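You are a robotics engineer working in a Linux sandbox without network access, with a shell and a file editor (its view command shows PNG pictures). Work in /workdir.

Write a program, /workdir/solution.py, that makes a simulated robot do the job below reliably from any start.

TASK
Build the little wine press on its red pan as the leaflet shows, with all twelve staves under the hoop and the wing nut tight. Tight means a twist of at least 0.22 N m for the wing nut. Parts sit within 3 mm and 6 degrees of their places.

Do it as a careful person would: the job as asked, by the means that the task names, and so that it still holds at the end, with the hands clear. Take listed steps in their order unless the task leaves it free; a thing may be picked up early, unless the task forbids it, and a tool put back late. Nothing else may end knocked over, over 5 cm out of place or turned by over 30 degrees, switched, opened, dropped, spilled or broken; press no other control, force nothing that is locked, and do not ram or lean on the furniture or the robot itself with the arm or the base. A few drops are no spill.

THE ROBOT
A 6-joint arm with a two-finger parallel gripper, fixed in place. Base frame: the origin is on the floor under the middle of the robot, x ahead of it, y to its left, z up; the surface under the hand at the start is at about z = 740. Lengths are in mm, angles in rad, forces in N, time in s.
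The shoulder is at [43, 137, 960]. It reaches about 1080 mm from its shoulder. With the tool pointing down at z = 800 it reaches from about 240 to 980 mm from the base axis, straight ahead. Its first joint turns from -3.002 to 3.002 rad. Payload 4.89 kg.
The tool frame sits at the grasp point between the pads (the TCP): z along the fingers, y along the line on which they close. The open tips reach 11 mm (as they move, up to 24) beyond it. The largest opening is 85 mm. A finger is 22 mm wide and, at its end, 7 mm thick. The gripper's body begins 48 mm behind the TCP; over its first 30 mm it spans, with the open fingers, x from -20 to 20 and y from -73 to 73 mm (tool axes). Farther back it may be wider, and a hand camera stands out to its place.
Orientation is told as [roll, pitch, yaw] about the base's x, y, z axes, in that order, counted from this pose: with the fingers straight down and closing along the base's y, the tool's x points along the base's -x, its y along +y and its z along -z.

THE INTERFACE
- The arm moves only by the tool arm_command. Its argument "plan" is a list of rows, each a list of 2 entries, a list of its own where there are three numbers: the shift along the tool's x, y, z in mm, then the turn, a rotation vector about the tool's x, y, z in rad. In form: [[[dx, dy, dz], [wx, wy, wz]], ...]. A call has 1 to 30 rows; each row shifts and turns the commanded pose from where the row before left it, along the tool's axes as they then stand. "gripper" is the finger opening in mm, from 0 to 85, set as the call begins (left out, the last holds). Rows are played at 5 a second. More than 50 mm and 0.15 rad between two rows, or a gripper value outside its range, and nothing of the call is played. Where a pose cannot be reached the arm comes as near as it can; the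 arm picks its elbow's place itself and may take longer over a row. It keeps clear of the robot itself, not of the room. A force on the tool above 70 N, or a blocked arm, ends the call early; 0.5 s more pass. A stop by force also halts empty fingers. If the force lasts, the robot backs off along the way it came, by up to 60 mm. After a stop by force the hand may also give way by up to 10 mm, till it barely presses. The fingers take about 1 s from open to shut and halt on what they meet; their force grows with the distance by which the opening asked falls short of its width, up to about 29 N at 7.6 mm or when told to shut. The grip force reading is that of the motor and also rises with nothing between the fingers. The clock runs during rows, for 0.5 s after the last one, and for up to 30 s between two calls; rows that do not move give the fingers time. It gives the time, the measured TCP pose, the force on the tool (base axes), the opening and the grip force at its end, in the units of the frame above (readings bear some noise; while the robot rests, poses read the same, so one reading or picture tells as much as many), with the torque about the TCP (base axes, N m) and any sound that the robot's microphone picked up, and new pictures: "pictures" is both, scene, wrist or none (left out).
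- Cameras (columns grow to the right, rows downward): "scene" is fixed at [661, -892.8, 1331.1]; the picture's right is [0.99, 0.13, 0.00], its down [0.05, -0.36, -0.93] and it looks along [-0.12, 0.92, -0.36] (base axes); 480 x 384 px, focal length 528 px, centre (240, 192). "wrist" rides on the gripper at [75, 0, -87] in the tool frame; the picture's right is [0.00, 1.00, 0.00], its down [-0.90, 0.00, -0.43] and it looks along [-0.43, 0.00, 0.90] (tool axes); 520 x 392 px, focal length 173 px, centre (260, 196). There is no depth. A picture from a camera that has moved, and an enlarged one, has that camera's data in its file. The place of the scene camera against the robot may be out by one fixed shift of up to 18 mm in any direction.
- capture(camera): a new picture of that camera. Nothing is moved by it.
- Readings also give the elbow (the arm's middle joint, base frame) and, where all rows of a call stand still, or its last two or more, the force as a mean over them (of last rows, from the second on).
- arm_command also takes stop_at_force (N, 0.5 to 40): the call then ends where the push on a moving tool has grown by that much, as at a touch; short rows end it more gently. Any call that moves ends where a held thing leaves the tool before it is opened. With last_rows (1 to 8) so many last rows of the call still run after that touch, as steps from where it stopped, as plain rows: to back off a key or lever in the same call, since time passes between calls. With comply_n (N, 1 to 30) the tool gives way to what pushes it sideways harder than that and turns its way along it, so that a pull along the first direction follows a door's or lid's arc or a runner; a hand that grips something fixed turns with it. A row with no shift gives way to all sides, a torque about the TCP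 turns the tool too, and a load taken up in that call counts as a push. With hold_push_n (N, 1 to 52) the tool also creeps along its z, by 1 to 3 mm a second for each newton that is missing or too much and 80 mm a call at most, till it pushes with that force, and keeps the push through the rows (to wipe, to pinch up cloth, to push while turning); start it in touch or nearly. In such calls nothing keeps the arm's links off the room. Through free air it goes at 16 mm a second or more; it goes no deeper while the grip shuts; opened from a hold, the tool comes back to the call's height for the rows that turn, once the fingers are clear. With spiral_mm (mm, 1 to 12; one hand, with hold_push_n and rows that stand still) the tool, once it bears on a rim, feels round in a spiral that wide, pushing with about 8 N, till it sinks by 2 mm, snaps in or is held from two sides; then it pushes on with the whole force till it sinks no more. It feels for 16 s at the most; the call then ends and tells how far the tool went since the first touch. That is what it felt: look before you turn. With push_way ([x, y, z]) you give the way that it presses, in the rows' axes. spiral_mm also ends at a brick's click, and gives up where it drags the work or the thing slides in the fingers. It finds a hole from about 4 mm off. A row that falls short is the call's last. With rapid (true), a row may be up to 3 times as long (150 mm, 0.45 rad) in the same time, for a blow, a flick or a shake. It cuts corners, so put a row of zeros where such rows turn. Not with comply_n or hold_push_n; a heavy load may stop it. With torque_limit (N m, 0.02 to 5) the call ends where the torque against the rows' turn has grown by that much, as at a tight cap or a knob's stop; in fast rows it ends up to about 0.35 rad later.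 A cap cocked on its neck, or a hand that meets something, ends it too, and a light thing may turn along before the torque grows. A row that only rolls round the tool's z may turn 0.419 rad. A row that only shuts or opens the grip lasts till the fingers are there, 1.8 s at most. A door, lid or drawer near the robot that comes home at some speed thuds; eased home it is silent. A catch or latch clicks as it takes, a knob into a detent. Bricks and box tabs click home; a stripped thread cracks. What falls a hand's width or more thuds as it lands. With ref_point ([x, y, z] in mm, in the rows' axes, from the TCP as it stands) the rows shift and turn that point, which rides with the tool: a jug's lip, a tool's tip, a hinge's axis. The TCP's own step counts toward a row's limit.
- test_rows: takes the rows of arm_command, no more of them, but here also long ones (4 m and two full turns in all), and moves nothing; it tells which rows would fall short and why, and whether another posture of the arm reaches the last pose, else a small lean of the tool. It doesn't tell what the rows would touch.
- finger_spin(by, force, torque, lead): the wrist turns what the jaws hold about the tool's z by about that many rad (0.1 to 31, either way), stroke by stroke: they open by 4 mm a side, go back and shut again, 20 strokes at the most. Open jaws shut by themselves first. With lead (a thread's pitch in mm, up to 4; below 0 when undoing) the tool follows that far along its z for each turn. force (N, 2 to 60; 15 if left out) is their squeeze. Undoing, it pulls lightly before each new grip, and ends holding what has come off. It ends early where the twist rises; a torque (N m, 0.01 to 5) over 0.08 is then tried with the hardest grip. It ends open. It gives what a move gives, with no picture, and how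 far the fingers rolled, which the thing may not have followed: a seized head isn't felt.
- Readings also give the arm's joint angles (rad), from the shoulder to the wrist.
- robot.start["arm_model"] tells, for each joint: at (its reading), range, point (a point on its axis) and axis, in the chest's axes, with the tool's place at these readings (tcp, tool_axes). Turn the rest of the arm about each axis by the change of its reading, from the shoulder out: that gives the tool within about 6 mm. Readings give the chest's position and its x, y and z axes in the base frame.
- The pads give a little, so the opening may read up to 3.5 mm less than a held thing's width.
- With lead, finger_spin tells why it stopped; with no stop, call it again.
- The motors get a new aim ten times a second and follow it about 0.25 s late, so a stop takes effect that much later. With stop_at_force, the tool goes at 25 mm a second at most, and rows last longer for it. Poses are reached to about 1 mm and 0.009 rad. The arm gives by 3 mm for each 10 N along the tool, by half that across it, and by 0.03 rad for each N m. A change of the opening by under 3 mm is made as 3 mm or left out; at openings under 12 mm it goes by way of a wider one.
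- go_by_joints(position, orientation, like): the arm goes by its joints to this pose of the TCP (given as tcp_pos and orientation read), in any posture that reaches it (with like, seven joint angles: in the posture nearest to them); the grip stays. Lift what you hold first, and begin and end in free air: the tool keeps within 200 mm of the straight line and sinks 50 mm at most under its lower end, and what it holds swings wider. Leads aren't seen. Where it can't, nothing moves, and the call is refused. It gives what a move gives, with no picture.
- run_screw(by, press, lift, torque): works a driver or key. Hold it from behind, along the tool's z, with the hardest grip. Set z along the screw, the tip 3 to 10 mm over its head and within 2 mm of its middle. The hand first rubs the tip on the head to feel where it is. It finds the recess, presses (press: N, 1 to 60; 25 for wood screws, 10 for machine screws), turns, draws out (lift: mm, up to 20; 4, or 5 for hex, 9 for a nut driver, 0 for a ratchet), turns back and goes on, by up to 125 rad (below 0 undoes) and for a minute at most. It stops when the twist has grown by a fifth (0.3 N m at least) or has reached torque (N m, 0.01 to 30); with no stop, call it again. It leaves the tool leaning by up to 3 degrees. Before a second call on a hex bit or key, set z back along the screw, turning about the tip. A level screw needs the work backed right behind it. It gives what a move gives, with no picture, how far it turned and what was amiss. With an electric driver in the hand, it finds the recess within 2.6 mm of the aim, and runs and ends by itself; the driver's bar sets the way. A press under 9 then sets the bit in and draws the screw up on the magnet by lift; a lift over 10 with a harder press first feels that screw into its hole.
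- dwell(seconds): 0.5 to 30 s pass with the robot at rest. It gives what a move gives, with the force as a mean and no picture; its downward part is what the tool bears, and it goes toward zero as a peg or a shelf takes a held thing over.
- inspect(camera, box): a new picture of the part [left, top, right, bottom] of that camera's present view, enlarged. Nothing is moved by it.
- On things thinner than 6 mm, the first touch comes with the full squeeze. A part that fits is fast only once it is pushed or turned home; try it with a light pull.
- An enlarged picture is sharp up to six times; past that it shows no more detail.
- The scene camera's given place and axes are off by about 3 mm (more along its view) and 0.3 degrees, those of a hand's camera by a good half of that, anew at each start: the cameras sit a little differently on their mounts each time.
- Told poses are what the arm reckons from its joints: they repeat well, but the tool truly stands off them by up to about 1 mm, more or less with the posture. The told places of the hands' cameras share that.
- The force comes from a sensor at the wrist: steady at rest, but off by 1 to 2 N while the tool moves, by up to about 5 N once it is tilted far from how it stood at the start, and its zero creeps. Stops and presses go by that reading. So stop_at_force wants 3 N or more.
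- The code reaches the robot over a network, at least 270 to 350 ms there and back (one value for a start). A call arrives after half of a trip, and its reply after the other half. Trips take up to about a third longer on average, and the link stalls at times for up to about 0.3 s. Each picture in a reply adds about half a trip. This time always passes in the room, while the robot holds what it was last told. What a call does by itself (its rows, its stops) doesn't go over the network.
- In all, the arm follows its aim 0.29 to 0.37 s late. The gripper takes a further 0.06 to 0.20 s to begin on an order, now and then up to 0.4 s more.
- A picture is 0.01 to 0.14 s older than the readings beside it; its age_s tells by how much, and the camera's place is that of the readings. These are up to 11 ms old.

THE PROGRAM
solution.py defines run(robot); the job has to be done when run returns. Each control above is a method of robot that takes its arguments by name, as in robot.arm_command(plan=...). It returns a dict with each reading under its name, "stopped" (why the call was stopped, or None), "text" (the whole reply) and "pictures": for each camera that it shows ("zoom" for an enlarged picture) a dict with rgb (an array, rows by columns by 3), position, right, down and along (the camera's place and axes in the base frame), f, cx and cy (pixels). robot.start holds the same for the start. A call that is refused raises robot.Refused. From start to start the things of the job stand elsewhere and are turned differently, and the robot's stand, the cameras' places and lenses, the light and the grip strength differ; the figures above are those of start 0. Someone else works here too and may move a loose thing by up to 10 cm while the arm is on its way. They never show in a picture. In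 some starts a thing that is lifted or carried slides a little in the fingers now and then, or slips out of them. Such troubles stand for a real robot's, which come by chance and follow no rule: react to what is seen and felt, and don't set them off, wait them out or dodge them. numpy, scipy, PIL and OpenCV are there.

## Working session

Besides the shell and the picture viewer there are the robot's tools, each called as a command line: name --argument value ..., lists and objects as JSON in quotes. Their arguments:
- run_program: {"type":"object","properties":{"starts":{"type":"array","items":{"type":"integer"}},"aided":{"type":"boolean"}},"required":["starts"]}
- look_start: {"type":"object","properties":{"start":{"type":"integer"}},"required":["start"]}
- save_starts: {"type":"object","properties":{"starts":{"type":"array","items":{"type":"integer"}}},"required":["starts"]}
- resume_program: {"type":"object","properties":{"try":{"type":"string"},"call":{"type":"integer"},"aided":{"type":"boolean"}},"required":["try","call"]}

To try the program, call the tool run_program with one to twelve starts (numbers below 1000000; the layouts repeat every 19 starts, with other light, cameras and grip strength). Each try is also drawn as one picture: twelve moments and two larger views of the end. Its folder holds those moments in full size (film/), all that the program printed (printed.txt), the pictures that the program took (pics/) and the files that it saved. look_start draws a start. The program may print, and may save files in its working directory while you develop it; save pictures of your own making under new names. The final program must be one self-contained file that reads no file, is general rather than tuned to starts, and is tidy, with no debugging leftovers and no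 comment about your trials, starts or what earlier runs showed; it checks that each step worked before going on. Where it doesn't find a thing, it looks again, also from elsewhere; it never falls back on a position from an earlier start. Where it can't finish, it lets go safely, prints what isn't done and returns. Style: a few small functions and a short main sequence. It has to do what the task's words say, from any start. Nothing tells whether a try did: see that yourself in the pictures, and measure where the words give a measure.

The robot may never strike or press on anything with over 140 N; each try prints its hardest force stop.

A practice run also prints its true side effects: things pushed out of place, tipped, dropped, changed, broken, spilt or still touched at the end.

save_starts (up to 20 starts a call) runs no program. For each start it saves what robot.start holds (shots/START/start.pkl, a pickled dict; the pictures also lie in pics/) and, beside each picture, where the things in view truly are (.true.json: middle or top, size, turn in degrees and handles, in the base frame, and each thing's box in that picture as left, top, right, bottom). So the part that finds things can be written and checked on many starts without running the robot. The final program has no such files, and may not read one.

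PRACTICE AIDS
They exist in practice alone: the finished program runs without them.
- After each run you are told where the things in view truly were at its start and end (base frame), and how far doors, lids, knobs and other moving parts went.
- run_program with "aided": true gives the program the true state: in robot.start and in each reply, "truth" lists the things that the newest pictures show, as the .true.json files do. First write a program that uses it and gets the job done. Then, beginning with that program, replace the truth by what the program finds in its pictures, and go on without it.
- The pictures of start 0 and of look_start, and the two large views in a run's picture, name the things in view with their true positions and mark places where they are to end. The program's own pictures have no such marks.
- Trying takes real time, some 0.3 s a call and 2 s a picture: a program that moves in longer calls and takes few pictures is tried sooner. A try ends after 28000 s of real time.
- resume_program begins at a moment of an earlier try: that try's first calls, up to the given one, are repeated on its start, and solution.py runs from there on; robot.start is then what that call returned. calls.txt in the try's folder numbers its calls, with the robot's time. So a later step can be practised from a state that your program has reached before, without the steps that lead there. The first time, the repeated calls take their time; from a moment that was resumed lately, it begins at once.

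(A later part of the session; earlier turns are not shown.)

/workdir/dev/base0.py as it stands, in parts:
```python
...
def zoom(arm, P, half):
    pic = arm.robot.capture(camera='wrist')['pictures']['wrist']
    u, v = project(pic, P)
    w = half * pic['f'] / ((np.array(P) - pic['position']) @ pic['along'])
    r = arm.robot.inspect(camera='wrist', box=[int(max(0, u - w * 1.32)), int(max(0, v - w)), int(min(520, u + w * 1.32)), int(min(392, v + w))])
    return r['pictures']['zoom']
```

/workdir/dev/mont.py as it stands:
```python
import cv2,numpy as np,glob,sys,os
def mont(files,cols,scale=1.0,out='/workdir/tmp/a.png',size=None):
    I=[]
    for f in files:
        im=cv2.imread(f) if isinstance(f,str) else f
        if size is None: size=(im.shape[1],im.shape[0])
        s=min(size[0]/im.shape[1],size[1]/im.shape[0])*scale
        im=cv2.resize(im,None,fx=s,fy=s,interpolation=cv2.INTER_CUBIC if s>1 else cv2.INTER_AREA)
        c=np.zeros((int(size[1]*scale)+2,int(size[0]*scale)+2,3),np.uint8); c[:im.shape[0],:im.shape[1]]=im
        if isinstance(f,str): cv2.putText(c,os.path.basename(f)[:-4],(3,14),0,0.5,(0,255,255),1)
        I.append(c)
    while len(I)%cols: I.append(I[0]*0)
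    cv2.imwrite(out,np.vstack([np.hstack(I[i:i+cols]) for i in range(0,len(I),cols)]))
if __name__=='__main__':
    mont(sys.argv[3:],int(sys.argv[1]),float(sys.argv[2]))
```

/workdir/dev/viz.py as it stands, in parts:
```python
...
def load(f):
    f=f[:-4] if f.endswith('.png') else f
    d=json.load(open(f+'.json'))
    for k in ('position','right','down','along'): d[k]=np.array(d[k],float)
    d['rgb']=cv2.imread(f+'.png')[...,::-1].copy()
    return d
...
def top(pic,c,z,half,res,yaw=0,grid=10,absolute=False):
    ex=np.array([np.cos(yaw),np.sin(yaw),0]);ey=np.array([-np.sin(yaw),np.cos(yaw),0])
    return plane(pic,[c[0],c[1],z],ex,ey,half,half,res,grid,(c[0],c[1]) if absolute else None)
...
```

View /workdir/tmp/a.png

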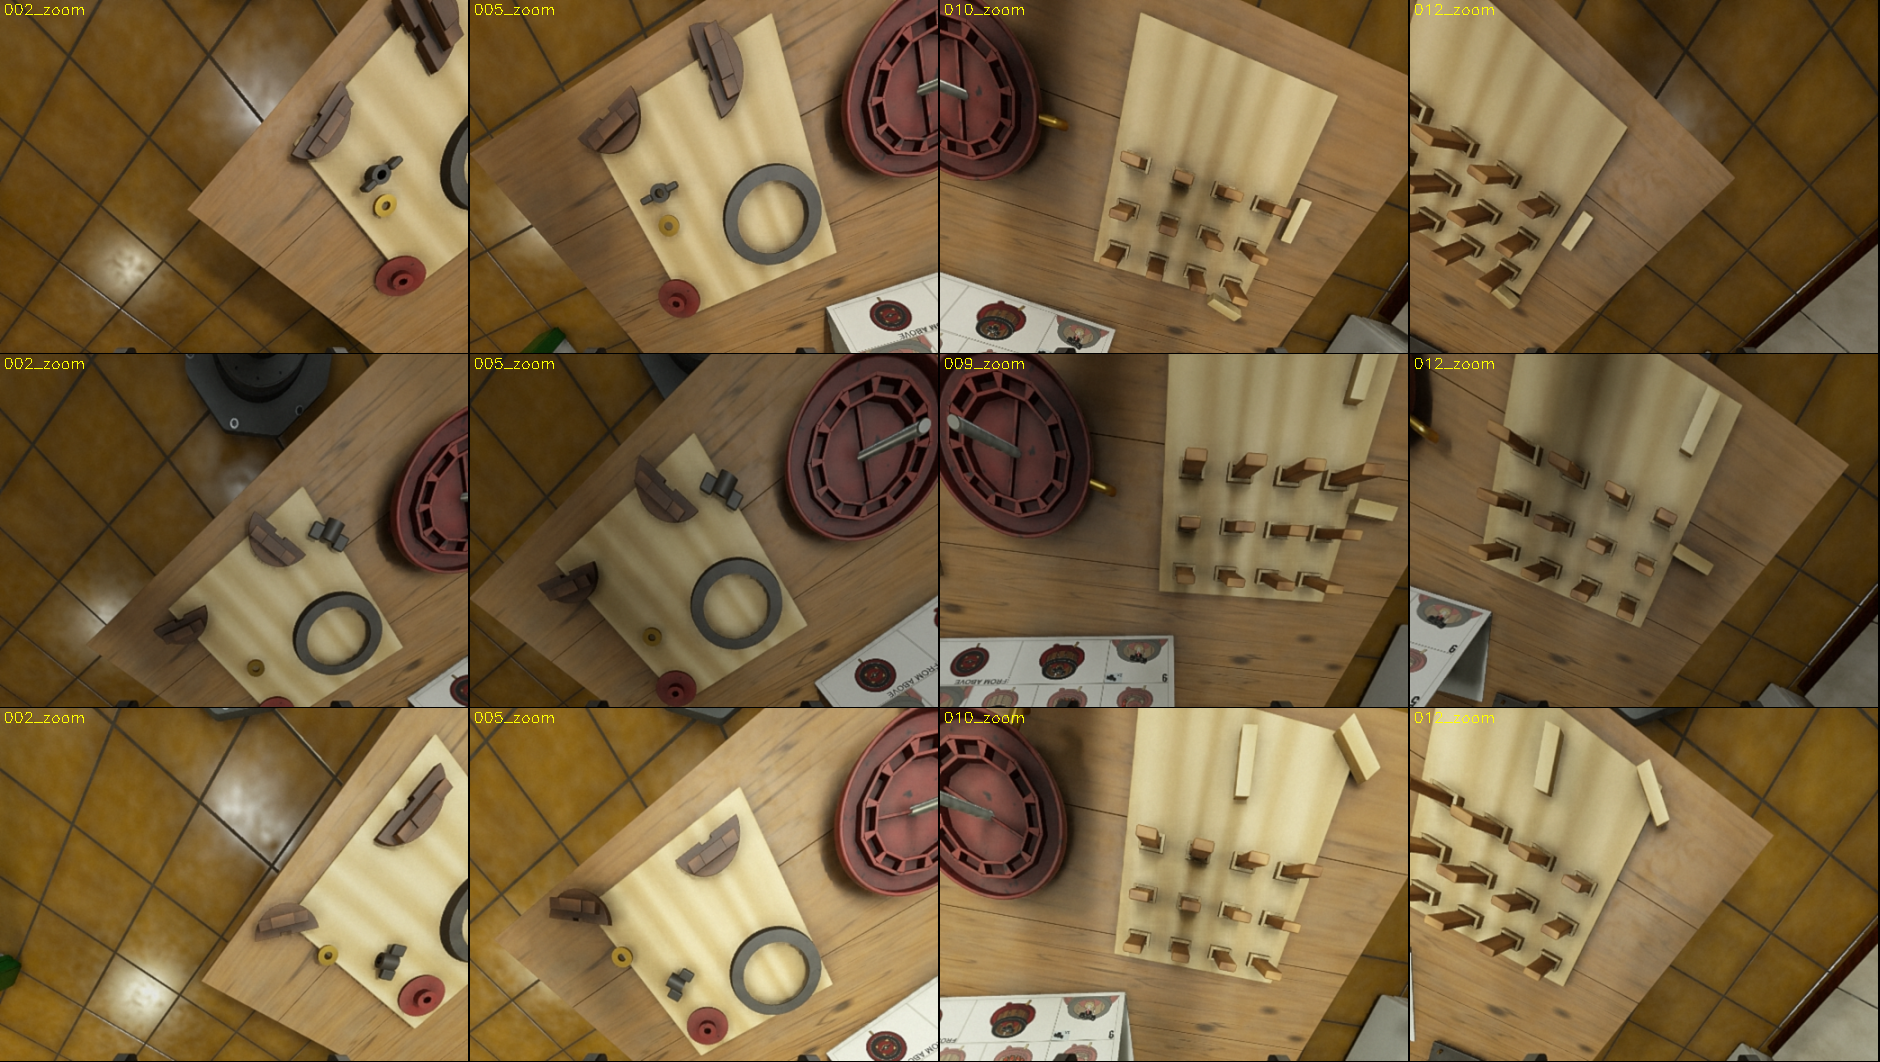

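run_program --starts '[0,1,2,6,7,8,9,10]' --aided true

```text
start 0: the program ran to its end; ended at 15 s after 10 calls; force stops 0; side effects: none; picture: runs/007_start0/film.png
truly, at the start (base frame, mm): press pan middle [513.0, 454.0, 810.0], turned 129.0 degrees; oak stave middle [276.0, 797.0, 792.0], turned -49.0 degrees; oak stave middle [319.0, 748.0, 792.0], turned -49.0 degrees; oak stave middle [362.0, 699.0, 792.0], turned -49.0 degrees; oak stave middle [404.0, 650.0, 792.0], turned -49.0 degrees; oak stave middle [227.0, 754.0, 792.0], turned -49.0 degrees; oak stave middle [270.0, 705.0, 792.0], turned -49.0 degrees; oak stave middle [313.0, 656.0, 792.0], turned -49.0 degrees; oak stave middle [356.0, 607.0, 792.0], turned -49.0 degrees; oak stave middle [178.0, 711.0, 792.0], turned -49.0 degrees; oak stave middle [221.0, 662.0, 792.0], turned -49.0 degrees; oak stave middle [264.0, 613.0, 792.0], turned -49.0 degrees; oak stave middle [307.0, 564.0, 792.0], turned -49.0 degrees; half-moon board middle [545.0, 165.0, 766.0], turned -41.0 degrees; pale block middle [202.0, 599.0, 759.0], turned -171.0 degrees; half-moon board middle [679.0, 32.0, 766.0], turned 125.0 degrees
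truly, at the end (base frame, mm): press pan middle [513.0, 454.0, 810.0], turned 129.0 degrees; oak stave middle [276.0, 797.0, 792.0], turned -49.0 degrees; oak stave middle [319.0, 748.0, 792.0], turned -49.0 degrees; oak stave middle [362.0, 699.0, 792.0], turned -49.0 degrees; oak stave middle [404.0, 650.0, 792.0], turned -49.0 degrees; oak stave middle [227.0, 754.0, 792.0], turned -49.0 degrees; oak stave middle [270.0, 705.0, 792.0], turned -49.0 degrees; oak stave middle [313.0, 656.0, 792.0], turned -49.0 degrees; oak stave middle [356.0, 607.0, 792.0], turned -49.0 degrees; oak stave middle [178.0, 711.0, 792.0], turned -49.0 degrees; oak stave middle [221.0, 662.0, 792.0], turned -49.0 degrees; oak stave middle [264.0, 613.0, 792.0], turned -49.0 degrees; oak stave middle [307.0, 564.0, 792.0], turned -49.0 degrees; half-moon board middle [545.0, 165.0, 766.0], turned -41.0 degrees; pale block middle [202.0, 599.0, 759.0], turned -171.0 degrees; half-moon board middle [679.0, 32.0, 766.0], turned 125.0 degrees

start 1: the program ran to its end; ended at 17 s after 10 calls; force stops 0; side effects: none; picture: runs/007_start1/film.png
truly, at the start (base frame, mm): press pan middle [388.0, -541.0, 810.0], turned 143.0 degrees; oak stave middle [766.0, -368.0, 792.0], turned -138.0 degrees; oak stave middle [718.0, -412.0, 792.0], turned -138.0 degrees; oak stave middle [670.0, -455.0, 792.0], turned -138.0 degrees; oak stave middle [622.0, -499.0, 792.0], turned -138.0 degrees; oak stave middle [722.0, -320.0, 792.0], turned -138.0 degrees; oak stave middle [674.0, -364.0, 792.0], turned -138.0 degrees; oak stave middle [626.0, -407.0, 792.0], turned -138.0 degrees; oak stave middle [578.0, -451.0, 792.0], turned -138.0 degrees; oak stave middle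 [679.0, -272.0, 792.0], turned -138.0 degrees; oak stave middle [630.0, -316.0, 792.0], turned -138.0 degrees; oak stave middle [582.0, -359.0, 792.0], turned -138.0 degrees; oak stave middle [534.0, -403.0, 792.0], turned -138.0 degrees; half-moon board middle [151.0, -678.0, 766.0], turned -129.0 degrees; pale block middle [624.0, -190.0, 759.0], turned -19.0 degrees; half-moon board middle [70.0, -780.0, 766.0], turned -129.0 degrees
truly, at the end (base frame, mm): press pan middle [388.0, -541.0, 810.0], turned 143.0 degrees; oak stave middle [766.0, -368.0, 792.0], turned -138.0 degrees; oak stave middle [718.0, -412.0, 792.0], turned -138.0 degrees; oak stave middle [670.0, -455.0, 792.0], turned -138.0 degrees; oak stave middle [622.0, -499.0, 792.0], turned -138.0 degrees; oak stave middle [722.0, -320.0, 792.0], turned -138.0 degrees; oak stave middle [674.0, -364.0, 792.0], turned -138.0 degrees; oak stave middle [626.0, -407.0, 792.0], turned -138.0 degrees; oak stave middle [578.0, -451.0, 792.0], turned -138.0 degrees; oak stave middle [679.0, -272.0, 792.0], turned -138.0 degrees; oak stave middle [630.0, -316.0, 792.0], turned -138.0 degrees; oak stave middle [582.0, -359.0, 792.0], turned -138.0 degrees; oak stave middle [534.0, -403.0, 792.0], turned -138.0 degrees; half-moon board middle [151.0, -678.0, 766.0], turned -129.0 degrees; pale block middle [624.0, -190.0, 759.0], turned -19.0 degrees; half-moon board middle [70.0, -780.0, 766.0], turned -129.0 degrees

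start 2: the program ran to its end; ended at 16 s after 10 calls; force stops 0; side effects: none; picture: runs/007_start2/film.png
truly, at the start (base frame, mm): press pan middle [627.0, -148.0, 810.0], turned 96.0 degrees; oak stave middle [746.0, 268.0, 792.0], turned -92.0 degrees; oak stave middle [744.0, 203.0, 792.0], turned -92.0 degrees; oak stave middle [742.0, 138.0, 792.0], turned -92.0 degrees; oak stave middle [740.0, 73.0, 792.0], turned -92.0 degrees; oak stave middle [681.0, 270.0, 792.0], turned -92.0 degrees; oak stave middle [679.0, 205.0, 792.0], turned -92.0 degrees; oak stave middle [677.0, 140.0, 792.0], turned -92.0 degrees; oak stave middle [675.0, 75.0, 792.0], turned -92.0 degrees; oak stave middle [616.0, 272.0, 792.0], turned -92.0 degrees; oak stave middle [614.0, 207.0, 792.0], turned -92.0 degrees; oak stave middle [612.0, 142.0, 792.0], turned -92.0 degrees; oak stave middle [610.0, 77.0, 792.0], turned -92.0 degrees; half-moon board middle [468.0, -375.0, 766.0], turned 152.0 degrees; pale block middle [558.0, 142.0, 759.0], turned -6.0 degrees; half-moon board middle [458.0, -526.0, 765.0], turned -109.0 degrees
truly, at the end (base frame, mm): press pan middle [627.0, -148.0, 810.0], turned 96.0 degrees; oak stave middle [746.0, 268.0, 792.0], turned -92.0 degrees; oak stave middle [744.0, 203.0, 792.0], turned -92.0 degrees; oak stave middle [742.0, 138.0, 792.0], turned -92.0 degrees; oak stave middle [740.0, 73.0, 792.0], turned -92.0 degrees; oak stave middle [681.0, 270.0, 792.0], turned -92.0 degrees; oak stave middle [679.0, 205.0, 792.0], turned -92.0 degrees; oak stave middle [677.0, 140.0, 792.0], turned -92.0 degrees; oak stave middle [675.0, 75.0, 792.0], turned -92.0 degrees; oak stave middle [616.0, 272.0,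 792.0], turned -92.0 degrees; oak stave middle [614.0, 207.0, 792.0], turned -92.0 degrees; oak stave middle [612.0, 142.0, 792.0], turned -92.0 degrees; oak stave middle [610.0, 77.0, 792.0], turned -92.0 degrees; half-moon board middle [468.0, -375.0, 766.0], turned 152.0 degrees; pale block middle [558.0, 142.0, 759.0], turned -6.0 degrees; half-moon board middle [458.0, -526.0, 765.0], turned -109.0 degrees

start 6: the program ran to its end; ended at 14 s after 10 calls; force stops 0; side effects: none; picture: runs/007_start6/film.png
truly, at the start (base frame, mm): press pan middle [626.0, -182.0, 810.0], turned -97.0 degrees; oak stave middle [753.0, 217.0, 792.0], turned -93.0 degrees; oak stave middle [750.0, 152.0, 792.0], turned -93.0 degrees; oak stave middle [747.0, 87.0, 792.0], turned -93.0 degrees; oak stave middle [744.0, 22.0, 792.0], turned -93.0 degrees; oak stave middle [688.0, 220.0, 792.0], turned -93.0 degrees; oak stave middle [685.0, 155.0, 792.0], turned -93.0 degrees; oak stave middle [682.0, 90.0, 792.0], turned -93.0 degrees; oak stave middle [679.0, 25.0, 792.0], turned -93.0 degrees; oak stave middle [624.0, 223.0, 792.0], turned -93.0 degrees; oak stave middle [620.0, 158.0, 792.0], turned -93.0 degrees; oak stave middle [617.0, 93.0, 792.0], turned -93.0 degrees; oak stave middle [614.0, 28.0, 792.0], turned -93.0 degrees; half-moon board middle [520.0, -425.0, 766.0], turned -92.0 degrees; pale block middle [604.0, 283.0, 749.0], turned -72.0 degrees; half-moon board middle [472.0, -595.0, 766.0], turned -111.0 degrees
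truly, at the end (base frame, mm): press pan middle [626.0, -182.0, 810.0], turned -97.0 degrees; oak stave middle [753.0, 217.0, 792.0], turned -93.0 degrees; oak stave middle [750.0, 152.0, 792.0], turned -93.0 degrees; oak stave middle [747.0, 87.0, 792.0], turned -93.0 degrees; oak stave middle [744.0, 22.0, 792.0], turned -93.0 degrees; oak stave middle [688.0, 220.0, 792.0], turned -93.0 degrees; oak stave middle [685.0, 155.0, 792.0], turned -93.0 degrees; oak stave middle [682.0, 90.0, 792.0], turned -93.0 degrees; oak stave middle [679.0, 25.0, 792.0], turned -93.0 degrees; oak stave middle [624.0, 223.0, 792.0], turned -93.0 degrees; oak stave middle [620.0, 158.0, 792.0], turned -93.0 degrees; oak stave middle [617.0, 93.0, 792.0], turned -93.0 degrees; oak stave middle [614.0, 28.0, 792.0], turned -93.0 degrees; half-moon board middle [520.0, -425.0, 766.0], turned -92.0 degrees; pale block middle [604.0, 283.0, 749.0], turned -72.0 degrees; half-moon board middle [472.0, -595.0, 766.0], turned -111.0 degrees

start 7: the program ran to its end; ended at 16 s after 10 calls; force stops 0; side effects: none; picture: runs/007_start7/film.png
truly, at the start (base frame, mm): press pan middle [516.0, 462.0, 810.0], turned 126.0 degrees; oak stave middle [320.0, 859.0, 792.0], turned -44.0 degrees; oak stave middle [367.0, 814.0, 792.0], turned -44.0 degrees; oak stave middle [414.0, 769.0, 792.0], turned -44.0 degrees; oak stave middle [460.0, 723.0, 792.0], turned -44.0 degrees; oak stave middle [275.0, 813.0, 792.0], turned -44.0 degrees; oak stave middle [322.0, 767.0, 792.0], turned -44.0 degrees; oak stave middle [368.0, 722.0, 792.0], turned -44.0 degrees; oak stave middle [415.0, 677.0, 792.0], turned -44.0 degrees; oak stave middle [230.0, 766.0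, 792.0], turned -44.0 degrees; oak stave middle [277.0, 721.0, 792.0], turned -44.0 degrees; oak stave middle [323.0, 675.0, 792.0], turned -44.0 degrees; oak stave middle [370.0, 630.0, 792.0], turned -44.0 degrees; half-moon board middle [666.0, 176.0, 766.0], turned -32.0 degrees; pale block middle [220.0, 708.0, 759.0], turned -114.0 degrees; half-moon board middle [722.0, 80.0, 766.0], turned 62.0 degrees
truly, at the end (base frame, mm): press pan middle [516.0, 462.0, 810.0], turned 126.0 degrees; oak stave middle [320.0, 859.0, 792.0], turned -44.0 degrees; oak stave middle [367.0, 814.0, 792.0], turned -44.0 degrees; oak stave middle [414.0, 769.0, 792.0], turned -44.0 degrees; oak stave middle [460.0, 723.0, 792.0], turned -44.0 degrees; oak stave middle [275.0, 813.0, 792.0], turned -44.0 degrees; oak stave middle [322.0, 767.0, 792.0], turned -44.0 degrees; oak stave middle [368.0, 722.0, 792.0], turned -44.0 degrees; oak stave middle [415.0, 677.0, 792.0], turned -44.0 degrees; oak stave middle [230.0, 766.0, 792.0], turned -44.0 degrees; oak stave middle [277.0, 721.0, 792.0], turned -44.0 degrees; oak stave middle [323.0, 675.0, 792.0], turned -44.0 degrees; oak stave middle [370.0, 630.0, 792.0], turned -44.0 degrees; half-moon board middle [666.0, 176.0, 766.0], turned -32.0 degrees; pale block middle [220.0, 708.0, 759.0], turned -114.0 degrees; half-moon board middle [722.0, 80.0, 766.0], turned 62.0 degrees

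start 8: the program ran to its end; ended at 15 s after 10 calls; force stops 0; side effects: none; picture: runs/007_start8/film.png
truly, at the start (base frame, mm): press pan middle [487.0, 458.0, 810.0], turned 88.0 degrees; oak stave middle [294.0, 832.0, 792.0], turned -44.0 degrees; oak stave middle [340.0, 786.0, 792.0], turned -44.0 degrees; oak stave middle [387.0, 741.0, 792.0], turned -44.0 degrees; oak stave middle [433.0, 695.0, 792.0], turned -44.0 degrees; oak stave middle [248.0, 785.0, 792.0], turned -44.0 degrees; oak stave middle [295.0, 740.0, 792.0], turned -44.0 degrees; oak stave middle [341.0, 694.0, 792.0], turned -44.0 degrees; oak stave middle [388.0, 649.0, 792.0], turned -44.0 degrees; oak stave middle [203.0, 739.0, 792.0], turned -44.0 degrees; oak stave middle [249.0, 693.0, 792.0], turned -44.0 degrees; oak stave middle [296.0, 648.0, 792.0], turned -44.0 degrees; oak stave middle [342.0, 602.0, 792.0], turned -44.0 degrees; half-moon board middle [571.0, 172.0, 766.0], turned -19.0 degrees; pale block middle [120.0, 656.0, 759.0], turned -62.0 degrees; half-moon board middle [667.0, 98.0, 766.0], turned -76.0 degrees
truly, at the end (base frame, mm): press pan middle [487.0, 458.0, 810.0], turned 88.0 degrees; oak stave middle [294.0, 832.0, 792.0], turned -44.0 degrees; oak stave middle [340.0, 786.0, 792.0], turned -44.0 degrees; oak stave middle [387.0, 741.0, 792.0], turned -44.0 degrees; oak stave middle [433.0, 695.0, 792.0], turned -44.0 degrees; oak stave middle [248.0, 785.0, 792.0], turned -44.0 degrees; oak stave middle [295.0, 740.0, 792.0], turned -44.0 degrees; oak stave middle [341.0, 694.0, 792.0], turned -44.0 degrees; oak stave middle [388.0, 649.0, 792.0], turned -44.0 degrees; oak stave middle [203.0, 739.0,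 792.0], turned -44.0 degrees; oak stave middle [249.0, 693.0, 792.0], turned -44.0 degrees; oak stave middle [296.0, 648.0, 792.0], turned -44.0 degrees; oak stave middle [342.0, 602.0, 792.0], turned -44.0 degrees; half-moon board middle [571.0, 172.0, 766.0], turned -19.0 degrees; pale block middle [120.0, 656.0, 759.0], turned -62.0 degrees; half-moon board middle [667.0, 98.0, 766.0], turned -76.0 degrees

start 9: the program ran to its end; ended at 17 s after 10 calls; force stops 0; side effects: none; picture: runs/007_start9/film.png
truly, at the start (base frame, mm): press pan middle [595.0, -16.0, 810.0], turned -76.0 degrees; oak stave middle [728.0, 390.0, 792.0], turned -86.0 degrees; oak stave middle [733.0, 325.0, 792.0], turned -86.0 degrees; oak stave middle [738.0, 260.0, 792.0], turned -86.0 degrees; oak stave middle [743.0, 196.0, 792.0], turned -86.0 degrees; oak stave middle [663.0, 385.0, 792.0], turned -86.0 degrees; oak stave middle [668.0, 320.0, 792.0], turned -86.0 degrees; oak stave middle [673.0, 256.0, 792.0], turned -86.0 degrees; oak stave middle [678.0, 191.0, 792.0], turned -86.0 degrees; oak stave middle [599.0, 380.0, 792.0], turned -86.0 degrees; oak stave middle [603.0, 316.0, 792.0], turned -86.0 degrees; oak stave middle [608.0, 251.0, 792.0], turned -86.0 degrees; oak stave middle [613.0, 186.0, 792.0], turned -86.0 degrees; half-moon board middle [465.0, -296.0, 766.0], turned 11.0 degrees; pale block middle [500.0, 438.0, 749.0], turned -98.0 degrees; half-moon board middle [491.0, -455.0, 766.0], turned 153.0 degrees
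truly, at the end (base frame, mm): press pan middle [595.0, -16.0, 810.0], turned -76.0 degrees; oak stave middle [728.0, 390.0, 792.0], turned -86.0 degrees; oak stave middle [733.0, 325.0, 792.0], turned -86.0 degrees; oak stave middle [738.0, 260.0, 792.0], turned -86.0 degrees; oak stave middle [743.0, 196.0, 792.0], turned -86.0 degrees; oak stave middle [663.0, 385.0, 792.0], turned -86.0 degrees; oak stave middle [668.0, 320.0, 792.0], turned -86.0 degrees; oak stave middle [673.0, 256.0, 792.0], turned -86.0 degrees; oak stave middle [678.0, 191.0, 792.0], turned -86.0 degrees; oak stave middle [599.0, 380.0, 792.0], turned -86.0 degrees; oak stave middle [603.0, 316.0, 792.0], turned -86.0 degrees; oak stave middle [608.0, 251.0, 792.0], turned -86.0 degrees; oak stave middle [613.0, 186.0, 792.0], turned -86.0 degrees; half-moon board middle [465.0, -296.0, 766.0], turned 11.0 degrees; pale block middle [500.0, 438.0, 749.0], turned -98.0 degrees; half-moon board middle [491.0, -455.0, 766.0], turned 153.0 degrees

start 10: the program ran to its end; ended at 19 s after 10 calls; force stops 0; side effects: none; picture: runs/007_start10/film.png
truly, at the start (base frame, mm): press pan middle [698.0, -170.0, 810.0], turned -33.0 degrees; oak stave middle [850.0, 225.0, 792.0], turned -90.0 degrees; oak stave middle [850.0, 160.0, 792.0], turned -90.0 degrees; oak stave middle [850.0, 95.0, 792.0], turned -90.0 degrees; oak stave middle [850.0, 30.0, 792.0], turned -90.0 degrees; oak stave middle [785.0, 225.0, 792.0], turned -90.0 degrees; oak stave middle [785.0, 160.0, 792.0], turned -90.0 degrees; oak stave middle [785.0, 95.0, 792.0], turned -90.0 degrees; oak stave middle [785.0, 30.0, 792.0], turned -90.0 degrees; oak stave middle [720.0, 225.0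, 792.0], turned -90.0 degrees; oak stave middle [720.0, 160.0, 792.0], turned -90.0 degrees; oak stave middle [720.0, 95.0, 792.0], turned -90.0 degrees; oak stave middle [720.0, 30.0, 792.0], turned -90.0 degrees; half-moon board middle [632.0, -423.0, 766.0], turned 16.0 degrees; pale block middle [594.0, 131.0, 759.0], turned -44.0 degrees; half-moon board middle [612.0, -538.0, 766.0], turned -90.0 degrees
truly, at the end (base frame, mm): press pan middle [698.0, -170.0, 810.0], turned -33.0 degrees; oak stave middle [850.0, 225.0, 792.0], turned -90.0 degrees; oak stave middle [850.0, 160.0, 792.0], turned -90.0 degrees; oak stave middle [850.0, 95.0, 792.0], turned -90.0 degrees; oak stave middle [850.0, 30.0, 792.0], turned -90.0 degrees; oak stave middle [785.0, 225.0, 792.0], turned -90.0 degrees; oak stave middle [785.0, 160.0, 792.0], turned -90.0 degrees; oak stave middle [785.0, 95.0, 792.0], turned -90.0 degrees; oak stave middle [785.0, 30.0, 792.0], turned -90.0 degrees; oak stave middle [720.0, 225.0, 792.0], turned -90.0 degrees; oak stave middle [720.0, 160.0, 792.0], turned -90.0 degrees; oak stave middle [720.0, 95.0, 792.0], turned -90.0 degrees; oak stave middle [720.0, 30.0, 792.0], turned -90.0 degrees; half-moon board middle [632.0, -423.0, 766.0], turned 16.0 degrees; pale block middle [594.0, 131.0, 759.0], turned -44.0 degrees; half-moon board middle [612.0, -538.0, 766.0], turned -90.0 degrees
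```

run_program --starts '[11,12,13,14,15,16,17,18]' --aided true

```text
start 11: the program ran to its end; ended at 18 s after 10 calls; force stops 0; side effects: none; picture: runs/008_start11/film.png
truly, at the start (base frame, mm): press pan middle [469.0, -487.0, 810.0], turned -125.0 degrees; oak stave middle [818.0, -266.0, 792.0], turned -134.0 degrees; oak stave middle [773.0, -313.0, 792.0], turned -134.0 degrees; oak stave middle [728.0, -359.0, 792.0], turned -134.0 degrees; oak stave middle [682.0, -406.0, 792.0], turned -134.0 degrees; oak stave middle [771.0, -221.0, 792.0], turned -134.0 degrees; oak stave middle [726.0, -267.0, 792.0], turned -134.0 degrees; oak stave middle [681.0, -314.0, 792.0], turned -134.0 degrees; oak stave middle [636.0, -361.0, 792.0], turned -134.0 degrees; oak stave middle [725.0, -176.0, 792.0], turned -134.0 degrees; oak stave middle [679.0, -222.0, 792.0], turned -134.0 degrees; oak stave middle [634.0, -269.0, 792.0], turned -134.0 degrees; oak stave middle [589.0, -316.0, 792.0], turned -134.0 degrees; half-moon board middle [222.0, -632.0, 766.0], turned 111.0 degrees; pale block middle [600.0, -237.0, 759.0], turned -73.0 degrees; half-moon board middle [72.0, -672.0, 766.0], turned -166.0 degrees
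truly, at the end (base frame, mm): press pan middle [469.0, -487.0, 810.0], turned -125.0 degrees; oak stave middle [818.0, -266.0, 792.0], turned -134.0 degrees; oak stave middle [773.0, -313.0, 792.0], turned -134.0 degrees; oak stave middle [728.0, -359.0, 792.0], turned -134.0 degrees; oak stave middle [682.0, -406.0, 792.0], turned -134.0 degrees; oak stave middle [771.0, -221.0, 792.0], turned -134.0 degrees; oak stave middle [726.0, -267.0, 792.0], turned -134.0 degrees; oak stave middle [681.0, -314.0, 792.0], turned -134.0 degrees; oak stave middle [636.0, -361.0, 792.0], turned -134.0 degrees; oak stave middle [725.0, -176.0, 792.0], turned -134.0 degrees; oak stave middle [679.0, -222.0, 792.0], turned -134.0 degrees; oak stave middle [634.0, -269.0, 792.0], turned -134.0 degrees; oak stave middle [589.0, -316.0, 792.0], turned -134.0 degrees; half-moon board middle [222.0, -632.0, 766.0], turned 111.0 degrees; pale block middle [600.0, -237.0, 759.0], turned -73.0 degrees; half-moon board middle [72.0, -672.0, 766.0], turned -166.0 degrees

start 12: the program ran to its end; ended at 18 s after 10 calls; force stops 0; side effects: none; picture: runs/008_start12/film.png
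truly, at the start (base frame, mm): press pan middle [606.0, -224.0, 810.0], turned -22.0 degrees; oak stave middle [950.0, -10.0, 792.0], turned -137.0 degrees; oak stave middle [903.0, -55.0, 792.0], turned -137.0 degrees; oak stave middle [855.0, -99.0, 792.0], turned -137.0 degrees; oak stave middle [808.0, -143.0, 792.0], turned -137.0 degrees; oak stave middle [906.0, 37.0, 792.0], turned -137.0 degrees; oak stave middle [858.0, -7.0, 792.0], turned -137.0 degrees; oak stave middle [811.0, -51.0, 792.0], turned -137.0 degrees; oak stave middle [763.0, -96.0, 792.0], turned -137.0 degrees; oak stave middle [861.0, 85.0, 792.0], turned -137.0 degrees; oak stave middle [814.0, 41.0, 792.0], turned -137.0 degrees; oak stave middle [766.0, -4.0, 792.0], turned -137.0 degrees; oak stave middle [719.0, -48.0, 792.0], turned -137.0 degrees; half-moon board middle [350.0, -289.0, 766.0], turned -137.0 degrees; pale block middle [794.0, 77.0, 759.0], turned -54.0 degrees; half-moon board middle [169.0, -403.0, 764.0], turned -11.0 degrees
truly, at the end (base frame, mm): press pan middle [606.0, -224.0, 810.0], turned -22.0 degrees; oak stave middle [950.0, -10.0, 792.0], turned -137.0 degrees; oak stave middle [903.0, -55.0, 792.0], turned -137.0 degrees; oak stave middle [855.0, -99.0, 792.0], turned -137.0 degrees; oak stave middle [808.0, -143.0, 792.0], turned -137.0 degrees; oak stave middle [906.0, 37.0, 792.0], turned -137.0 degrees; oak stave middle [858.0, -7.0, 792.0], turned -137.0 degrees; oak stave middle [811.0, -51.0, 792.0], turned -137.0 degrees; oak stave middle [763.0, -96.0, 792.0], turned -137.0 degrees; oak stave middle [861.0, 85.0, 792.0], turned -137.0 degrees; oak stave middle [814.0, 41.0, 792.0], turned -137.0 degrees; oak stave middle [766.0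, -4.0, 792.0], turned -137.0 degrees; oak stave middle [719.0, -48.0, 792.0], turned -137.0 degrees; half-moon board middle [350.0, -289.0, 766.0], turned -137.0 degrees; pale block middle [794.0, 77.0, 759.0], turned -54.0 degrees; half-moon board middle [169.0, -403.0, 764.0], turned -11.0 degrees

start 13: the program ran to its end; ended at 16 s after 10 calls; force stops 0; side effects: none; picture: runs/008_start13/film.png
truly, at the start (base frame, mm): press pan middle [623.0, -300.0, 810.0], turned -54.0 degrees; oak stave middle [965.0, -90.0, 792.0], turned -138.0 degrees; oak stave middle [917.0, -133.0, 792.0], turned -138.0 degrees; oak stave middle [869.0, -177.0, 792.0], turned -138.0 degrees; oak stave middle [821.0, -221.0, 792.0], turned -138.0 degrees; oak stave middle [922.0, -42.0, 792.0], turned -138.0 degrees; oak stave middle [874.0, -85.0, 792.0], turned -138.0 degrees; oak stave middle [825.0, -129.0, 792.0], turned -138.0 degrees; oak stave middle [777.0, -173.0, 792.0], turned -138.0 degrees; oak stave middle [878.0, 7.0, 792.0], turned -138.0 degrees; oak stave middle [830.0, -37.0, 792.0], turned -138.0 degrees; oak stave middle [782.0, -81.0, 792.0], turned -138.0 degrees; oak stave middle [734.0, -125.0, 792.0], turned -138.0 degrees; half-moon board middle [281.0, -410.0, 766.0], turned 128.0 degrees; pale block middle [770.0, 124.0, 758.0], turned -117.0 degrees; half-moon board middle [202.0, -455.0, 766.0], turned 131.0 degrees
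truly, at the end (base frame, mm): press pan middle [623.0, -300.0, 810.0], turned -54.0 degrees; oak stave middle [965.0, -90.0, 792.0], turned -138.0 degrees; oak stave middle [917.0, -133.0, 792.0], turned -138.0 degrees; oak stave middle [869.0, -177.0, 792.0], turned -138.0 degrees; oak stave middle [821.0, -221.0, 792.0], turned -138.0 degrees; oak stave middle [922.0, -42.0, 792.0], turned -138.0 degrees; oak stave middle [874.0, -85.0, 792.0], turned -138.0 degrees; oak stave middle [825.0, -129.0, 792.0], turned -138.0 degrees; oak stave middle [777.0, -173.0, 792.0], turned -138.0 degrees; oak stave middle [878.0, 7.0, 792.0], turned -138.0 degrees; oak stave middle [830.0, -37.0, 792.0], turned -138.0 degrees; oak stave middle [782.0, -81.0, 792.0], turned -138.0 degrees; oak stave middle [734.0, -125.0, 792.0], turned -138.0 degrees; half-moon board middle [281.0, -410.0, 766.0], turned 128.0 degrees; pale block middle [770.0, 124.0, 758.0], turned -117.0 degrees; half-moon board middle [202.0, -455.0, 766.0], turned 131.0 degrees

start 14: the program ran to its end; ended at 19 s after 10 calls; force stops 0; side effects: none; picture: runs/008_start14/film.png
truly, at the start (base frame, mm): press pan middle [579.0, 330.0, 810.0], turned 63.0 degrees; oak stave middle [401.0, 734.0, 792.0], turned -46.0 degrees; oak stave middle [446.0, 687.0, 792.0], turned -46.0 degrees; oak stave middle [491.0, 641.0, 792.0], turned -46.0 degrees; oak stave middle [537.0, 594.0, 792.0], turned -46.0 degrees; oak stave middle [354.0, 688.0, 792.0], turned -46.0 degrees; oak stave middle [399.0, 642.0, 792.0], turned -46.0 degrees; oak stave middle [445.0, 595.0, 792.0], turned -46.0 degrees; oak stave middle [490.0, 549.0, 792.0], turned -46.0 degrees; oak stave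 middle [307.0, 643.0, 792.0], turned -46.0 degrees; oak stave middle [353.0, 597.0, 792.0], turned -46.0 degrees; oak stave middle [398.0, 550.0, 792.0], turned -46.0 degrees; oak stave middle [443.0, 503.0, 792.0], turned -46.0 degrees; half-moon board middle [663.0, 83.0, 766.0], turned -174.0 degrees; pale block middle [336.0, 508.0, 759.0], turned -28.0 degrees; half-moon board middle [810.0, -40.0, 766.0], turned 105.0 degrees
truly, at the end (base frame, mm): press pan middle [579.0, 330.0, 810.0], turned 63.0 degrees; oak stave middle [401.0, 734.0, 792.0], turned -46.0 degrees; oak stave middle [446.0, 687.0, 792.0], turned -46.0 degrees; oak stave middle [491.0, 641.0, 792.0], turned -46.0 degrees; oak stave middle [537.0, 594.0, 792.0], turned -46.0 degrees; oak stave middle [354.0, 688.0, 792.0], turned -46.0 degrees; oak stave middle [399.0, 642.0, 792.0], turned -46.0 degrees; oak stave middle [445.0, 595.0, 792.0], turned -46.0 degrees; oak stave middle [490.0, 549.0, 792.0], turned -46.0 degrees; oak stave middle [307.0, 643.0, 792.0], turned -46.0 degrees; oak stave middle [353.0, 597.0, 792.0], turned -46.0 degrees; oak stave middle [398.0, 550.0, 792.0], turned -46.0 degrees; oak stave middle [443.0, 503.0, 792.0], turned -46.0 degrees; half-moon board middle [663.0, 83.0, 766.0], turned -174.0 degrees; pale block middle [336.0, 508.0, 759.0], turned -28.0 degrees; half-moon board middle [810.0, -40.0, 766.0], turned 105.0 degrees

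start 15: the program ran to its end; ended at 16 s after 10 calls; force stops 0; side effects: none; picture: runs/008_start15/film.png
truly, at the start (base frame, mm): press pan middle [665.0, -71.0, 810.0], turned -120.0 degrees; oak stave middle [850.0, 325.0, 792.0], turned -90.0 degrees; oak stave middle [850.0, 260.0, 792.0], turned -90.0 degrees; oak stave middle [850.0, 195.0, 792.0], turned -90.0 degrees; oak stave middle [850.0, 130.0, 792.0], turned -90.0 degrees; oak stave middle [785.0, 325.0, 792.0], turned -90.0 degrees; oak stave middle [785.0, 260.0, 792.0], turned -90.0 degrees; oak stave middle [785.0, 195.0, 792.0], turned -90.0 degrees; oak stave middle [785.0, 130.0, 792.0], turned -90.0 degrees; oak stave middle [720.0, 325.0, 792.0], turned -90.0 degrees; oak stave middle [720.0, 260.0, 792.0], turned -90.0 degrees; oak stave middle [720.0, 195.0, 792.0], turned -90.0 degrees; oak stave middle [720.0, 130.0, 792.0], turned -90.0 degrees; half-moon board middle [590.0, -323.0, 766.0], turned -86.0 degrees; pale block middle [879.0, 386.0, 749.0], turned 72.0 degrees; half-moon board middle [598.0, -453.0, 766.0], turned -86.0 degrees
truly, at the end (base frame, mm): press pan middle [665.0, -71.0, 810.0], turned -120.0 degrees; oak stave middle [850.0, 325.0, 792.0], turned -90.0 degrees; oak stave middle [850.0, 260.0, 792.0], turned -90.0 degrees; oak stave middle [850.0, 195.0, 792.0], turned -90.0 degrees; oak stave middle [850.0, 130.0, 792.0], turned -90.0 degrees; oak stave middle [785.0, 325.0, 792.0], turned -90.0 degrees; oak stave middle [785.0, 260.0, 792.0], turned -90.0 degrees; oak stave middle [785.0, 195.0, 792.0], turned -90.0 degrees; oak stave middle [785.0, 130.0, 792.0], turned -90.0 degrees; oak stave middle [720.0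, 325.0, 792.0], turned -90.0 degrees; oak stave middle [720.0, 260.0, 792.0], turned -90.0 degrees; oak stave middle [720.0, 195.0, 792.0], turned -90.0 degrees; oak stave middle [720.0, 130.0, 792.0], turned -90.0 degrees; half-moon board middle [590.0, -323.0, 766.0], turned -86.0 degrees; pale block middle [879.0, 386.0, 749.0], turned 72.0 degrees; half-moon board middle [598.0, -453.0, 766.0], turned -86.0 degrees

start 16: the program ran to its end; ended at 19 s after 10 calls; force stops 0; side effects: none; picture: runs/008_start16/film.png
truly, at the start (base frame, mm): press pan middle [513.0, 485.0, 810.0], turned -46.0 degrees; oak stave middle [304.0, 826.0, 792.0], turned -47.0 degrees; oak stave middle [349.0, 778.0, 792.0], turned -47.0 degrees; oak stave middle [393.0, 731.0, 792.0], turned -47.0 degrees; oak stave middle [438.0, 684.0, 792.0], turned -47.0 degrees; oak stave middle [257.0, 781.0, 792.0], turned -47.0 degrees; oak stave middle [301.0, 734.0, 792.0], turned -47.0 degrees; oak stave middle [346.0, 687.0, 792.0], turned -47.0 degrees; oak stave middle [391.0, 639.0, 792.0], turned -47.0 degrees; oak stave middle [209.0, 736.0, 792.0], turned -47.0 degrees; oak stave middle [254.0, 689.0, 792.0], turned -47.0 degrees; oak stave middle [299.0, 642.0, 792.0], turned -47.0 degrees; oak stave middle [343.0, 595.0, 792.0], turned -47.0 degrees; half-moon board middle [616.0, 213.0, 766.0], turned -59.0 degrees; pale block middle [139.0, 720.0, 759.0], turned 71.0 degrees; half-moon board middle [695.0, 126.0, 766.0], turned -47.0 degrees
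truly, at the end (base frame, mm): press pan middle [513.0, 485.0, 810.0], turned -46.0 degrees; oak stave middle [304.0, 826.0, 792.0], turned -47.0 degrees; oak stave middle [349.0, 778.0, 792.0], turned -47.0 degrees; oak stave middle [393.0, 731.0, 792.0], turned -47.0 degrees; oak stave middle [438.0, 684.0, 792.0], turned -47.0 degrees; oak stave middle [257.0, 781.0, 792.0], turned -47.0 degrees; oak stave middle [301.0, 734.0, 792.0], turned -47.0 degrees; oak stave middle [346.0, 687.0, 792.0], turned -47.0 degrees; oak stave middle [391.0, 639.0, 792.0], turned -47.0 degrees; oak stave middle [209.0, 736.0, 792.0], turned -47.0 degrees; oak stave middle [254.0, 689.0, 792.0], turned -47.0 degrees; oak stave middle [299.0, 642.0, 792.0], turned -47.0 degrees; oak stave middle [343.0, 595.0, 792.0], turned -47.0 degrees; half-moon board middle [616.0, 213.0, 766.0], turned -59.0 degrees; pale block middle [139.0, 720.0, 759.0], turned 71.0 degrees; half-moon board middle [695.0, 126.0, 766.0], turned -47.0 degrees

start 17: the program ran to its end; ended at 15 s after 10 calls; force stops 0; side effects: none; picture: runs/008_start17/film.png
truly, at the start (base frame, mm): press pan middle [393.0, 445.0, 810.0], turned -36.0 degrees; oak stave middle [195.0, 795.0, 792.0], turned -45.0 degrees; oak stave middle [241.0, 749.0, 792.0], turned -45.0 degrees; oak stave middle [287.0, 703.0, 792.0], turned -45.0 degrees; oak stave middle [333.0, 657.0, 792.0], turned -45.0 degrees; oak stave middle [149.0, 749.0, 792.0], turned -45.0 degrees; oak stave middle [195.0, 703.0, 792.0], turned -45.0 degrees; oak stave middle [241.0, 657.0, 792.0], turned -45.0 degrees; oak stave middle [287.0, 611.0, 792.0], turned -45.0 degrees; oak stave middle [103.0, 703.0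, 792.0], turned -45.0 degrees; oak stave middle [149.0, 657.0, 792.0], turned -45.0 degrees; oak stave middle [195.0, 611.0, 792.0], turned -45.0 degrees; oak stave middle [241.0, 565.0, 792.0], turned -45.0 degrees; half-moon board middle [491.0, 174.0, 766.0], turned 53.0 degrees; pale block middle [98.0, 789.0, 749.0], turned -35.0 degrees; half-moon board middle [554.0, 44.0, 766.0], turned -43.0 degrees
truly, at the end (base frame, mm): press pan middle [393.0, 445.0, 810.0], turned -36.0 degrees; oak stave middle [195.0, 795.0, 792.0], turned -45.0 degrees; oak stave middle [241.0, 749.0, 792.0], turned -45.0 degrees; oak stave middle [287.0, 703.0, 792.0], turned -45.0 degrees; oak stave middle [333.0, 657.0, 792.0], turned -45.0 degrees; oak stave middle [149.0, 749.0, 792.0], turned -45.0 degrees; oak stave middle [195.0, 703.0, 792.0], turned -45.0 degrees; oak stave middle [241.0, 657.0, 792.0], turned -45.0 degrees; oak stave middle [287.0, 611.0, 792.0], turned -45.0 degrees; oak stave middle [103.0, 703.0, 792.0], turned -45.0 degrees; oak stave middle [149.0, 657.0, 792.0], turned -45.0 degrees; oak stave middle [195.0, 611.0, 792.0], turned -45.0 degrees; oak stave middle [241.0, 565.0, 792.0], turned -45.0 degrees; half-moon board middle [491.0, 174.0, 766.0], turned 53.0 degrees; pale block middle [98.0, 789.0, 749.0], turned -35.0 degrees; half-moon board middle [554.0, 44.0, 766.0], turned -43.0 degrees

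start 18: the program ran to its end; ended at 14 s after 10 calls; force stops 0; side effects: none; picture: runs/008_start18/film.png
truly, at the start (base frame, mm): press pan middle [344.0, -512.0, 810.0], turned 19.0 degrees; oak stave middle [729.0, -331.0, 792.0], turned -133.0 degrees; oak stave middle [684.0, -378.0, 792.0], turned -133.0 degrees; oak stave middle [639.0, -426.0, 792.0], turned -133.0 degrees; oak stave middle [595.0, -473.0, 792.0], turned -133.0 degrees; oak stave middle [681.0, -287.0, 792.0], turned -133.0 degrees; oak stave middle [637.0, -334.0, 792.0], turned -133.0 degrees; oak stave middle [592.0, -381.0, 792.0], turned -133.0 degrees; oak stave middle [548.0, -428.0, 792.0], turned -133.0 degrees; oak stave middle [634.0, -242.0, 792.0], turned -133.0 degrees; oak stave middle [589.0, -289.0, 792.0], turned -133.0 degrees; oak stave middle [545.0, -337.0, 792.0], turned -133.0 degrees; oak stave middle [500.0, -384.0, 792.0], turned -133.0 degrees; half-moon board middle [109.0, -621.0, 766.0], turned -80.0 degrees; pale block middle [598.0, -175.0, 759.0], turned 155.0 degrees; half-moon board middle [-33.0, -700.0, 766.0], turned 116.0 degrees
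truly, at the end (base frame, mm): press pan middle [344.0, -512.0, 810.0], turned 19.0 degrees; oak stave middle [729.0, -331.0, 792.0], turned -133.0 degrees; oak stave middle [684.0, -378.0, 792.0], turned -133.0 degrees; oak stave middle [639.0, -426.0, 792.0], turned -133.0 degrees; oak stave middle [595.0, -473.0, 792.0], turned -133.0 degrees; oak stave middle [681.0, -287.0, 792.0], turned -133.0 degrees; oak stave middle [637.0, -334.0, 792.0], turned -133.0 degrees; oak stave middle [592.0, -381.0, 792.0], turned -133.0 degrees; oak stave middle [548.0, -428.0, 792.0], turned -133.0 degrees; oak stave middle [634.0, -242.0, 792.0], turned -133.0 degrees; oak stave middle [589.0, -289.0, 792.0], turned -133.0 degrees; oak stave middle [545.0, -337.0, 792.0], turned -133.0 degrees; oak stave middle [500.0, -384.0, 792.0], turned -133.0 degrees; half-moon board middle [109.0, -621.0, 766.0], turned -80.0 degrees; pale block middle [598.0, -175.0, 759.0], turned 155.0 degrees; half-moon board middle [-33.0, -700.0, 766.0], turned 116.0 degrees
```

```bash
cd /workdir
python3 - <<'EOF'
import sys;sys.path.insert(0,'dev')
from viz import *;from mont import mont
I=[]
for i in range(19):
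    d=glob.glob(f'runs/00[678]_start{i}')[0]
    f=sorted(glob.glob(d+'/pics/*zoom.png'))
    p=load(f[1]); az=np.arctan2(p['position'][1],p['position'][0])
    r=np.hypot(*p['position'][:2])+40
    im=top(p,(r*np.cos(az-0.08),r*np.sin(az-0.08)),760,250,1.3,yaw=az+np.pi/2,grid=0)
    cv2.putText(im,str(i),(5,25),0,1,(0,255,255),2); I.append(im)
mont(I,5)
EOF
```

```text
(no output)
```

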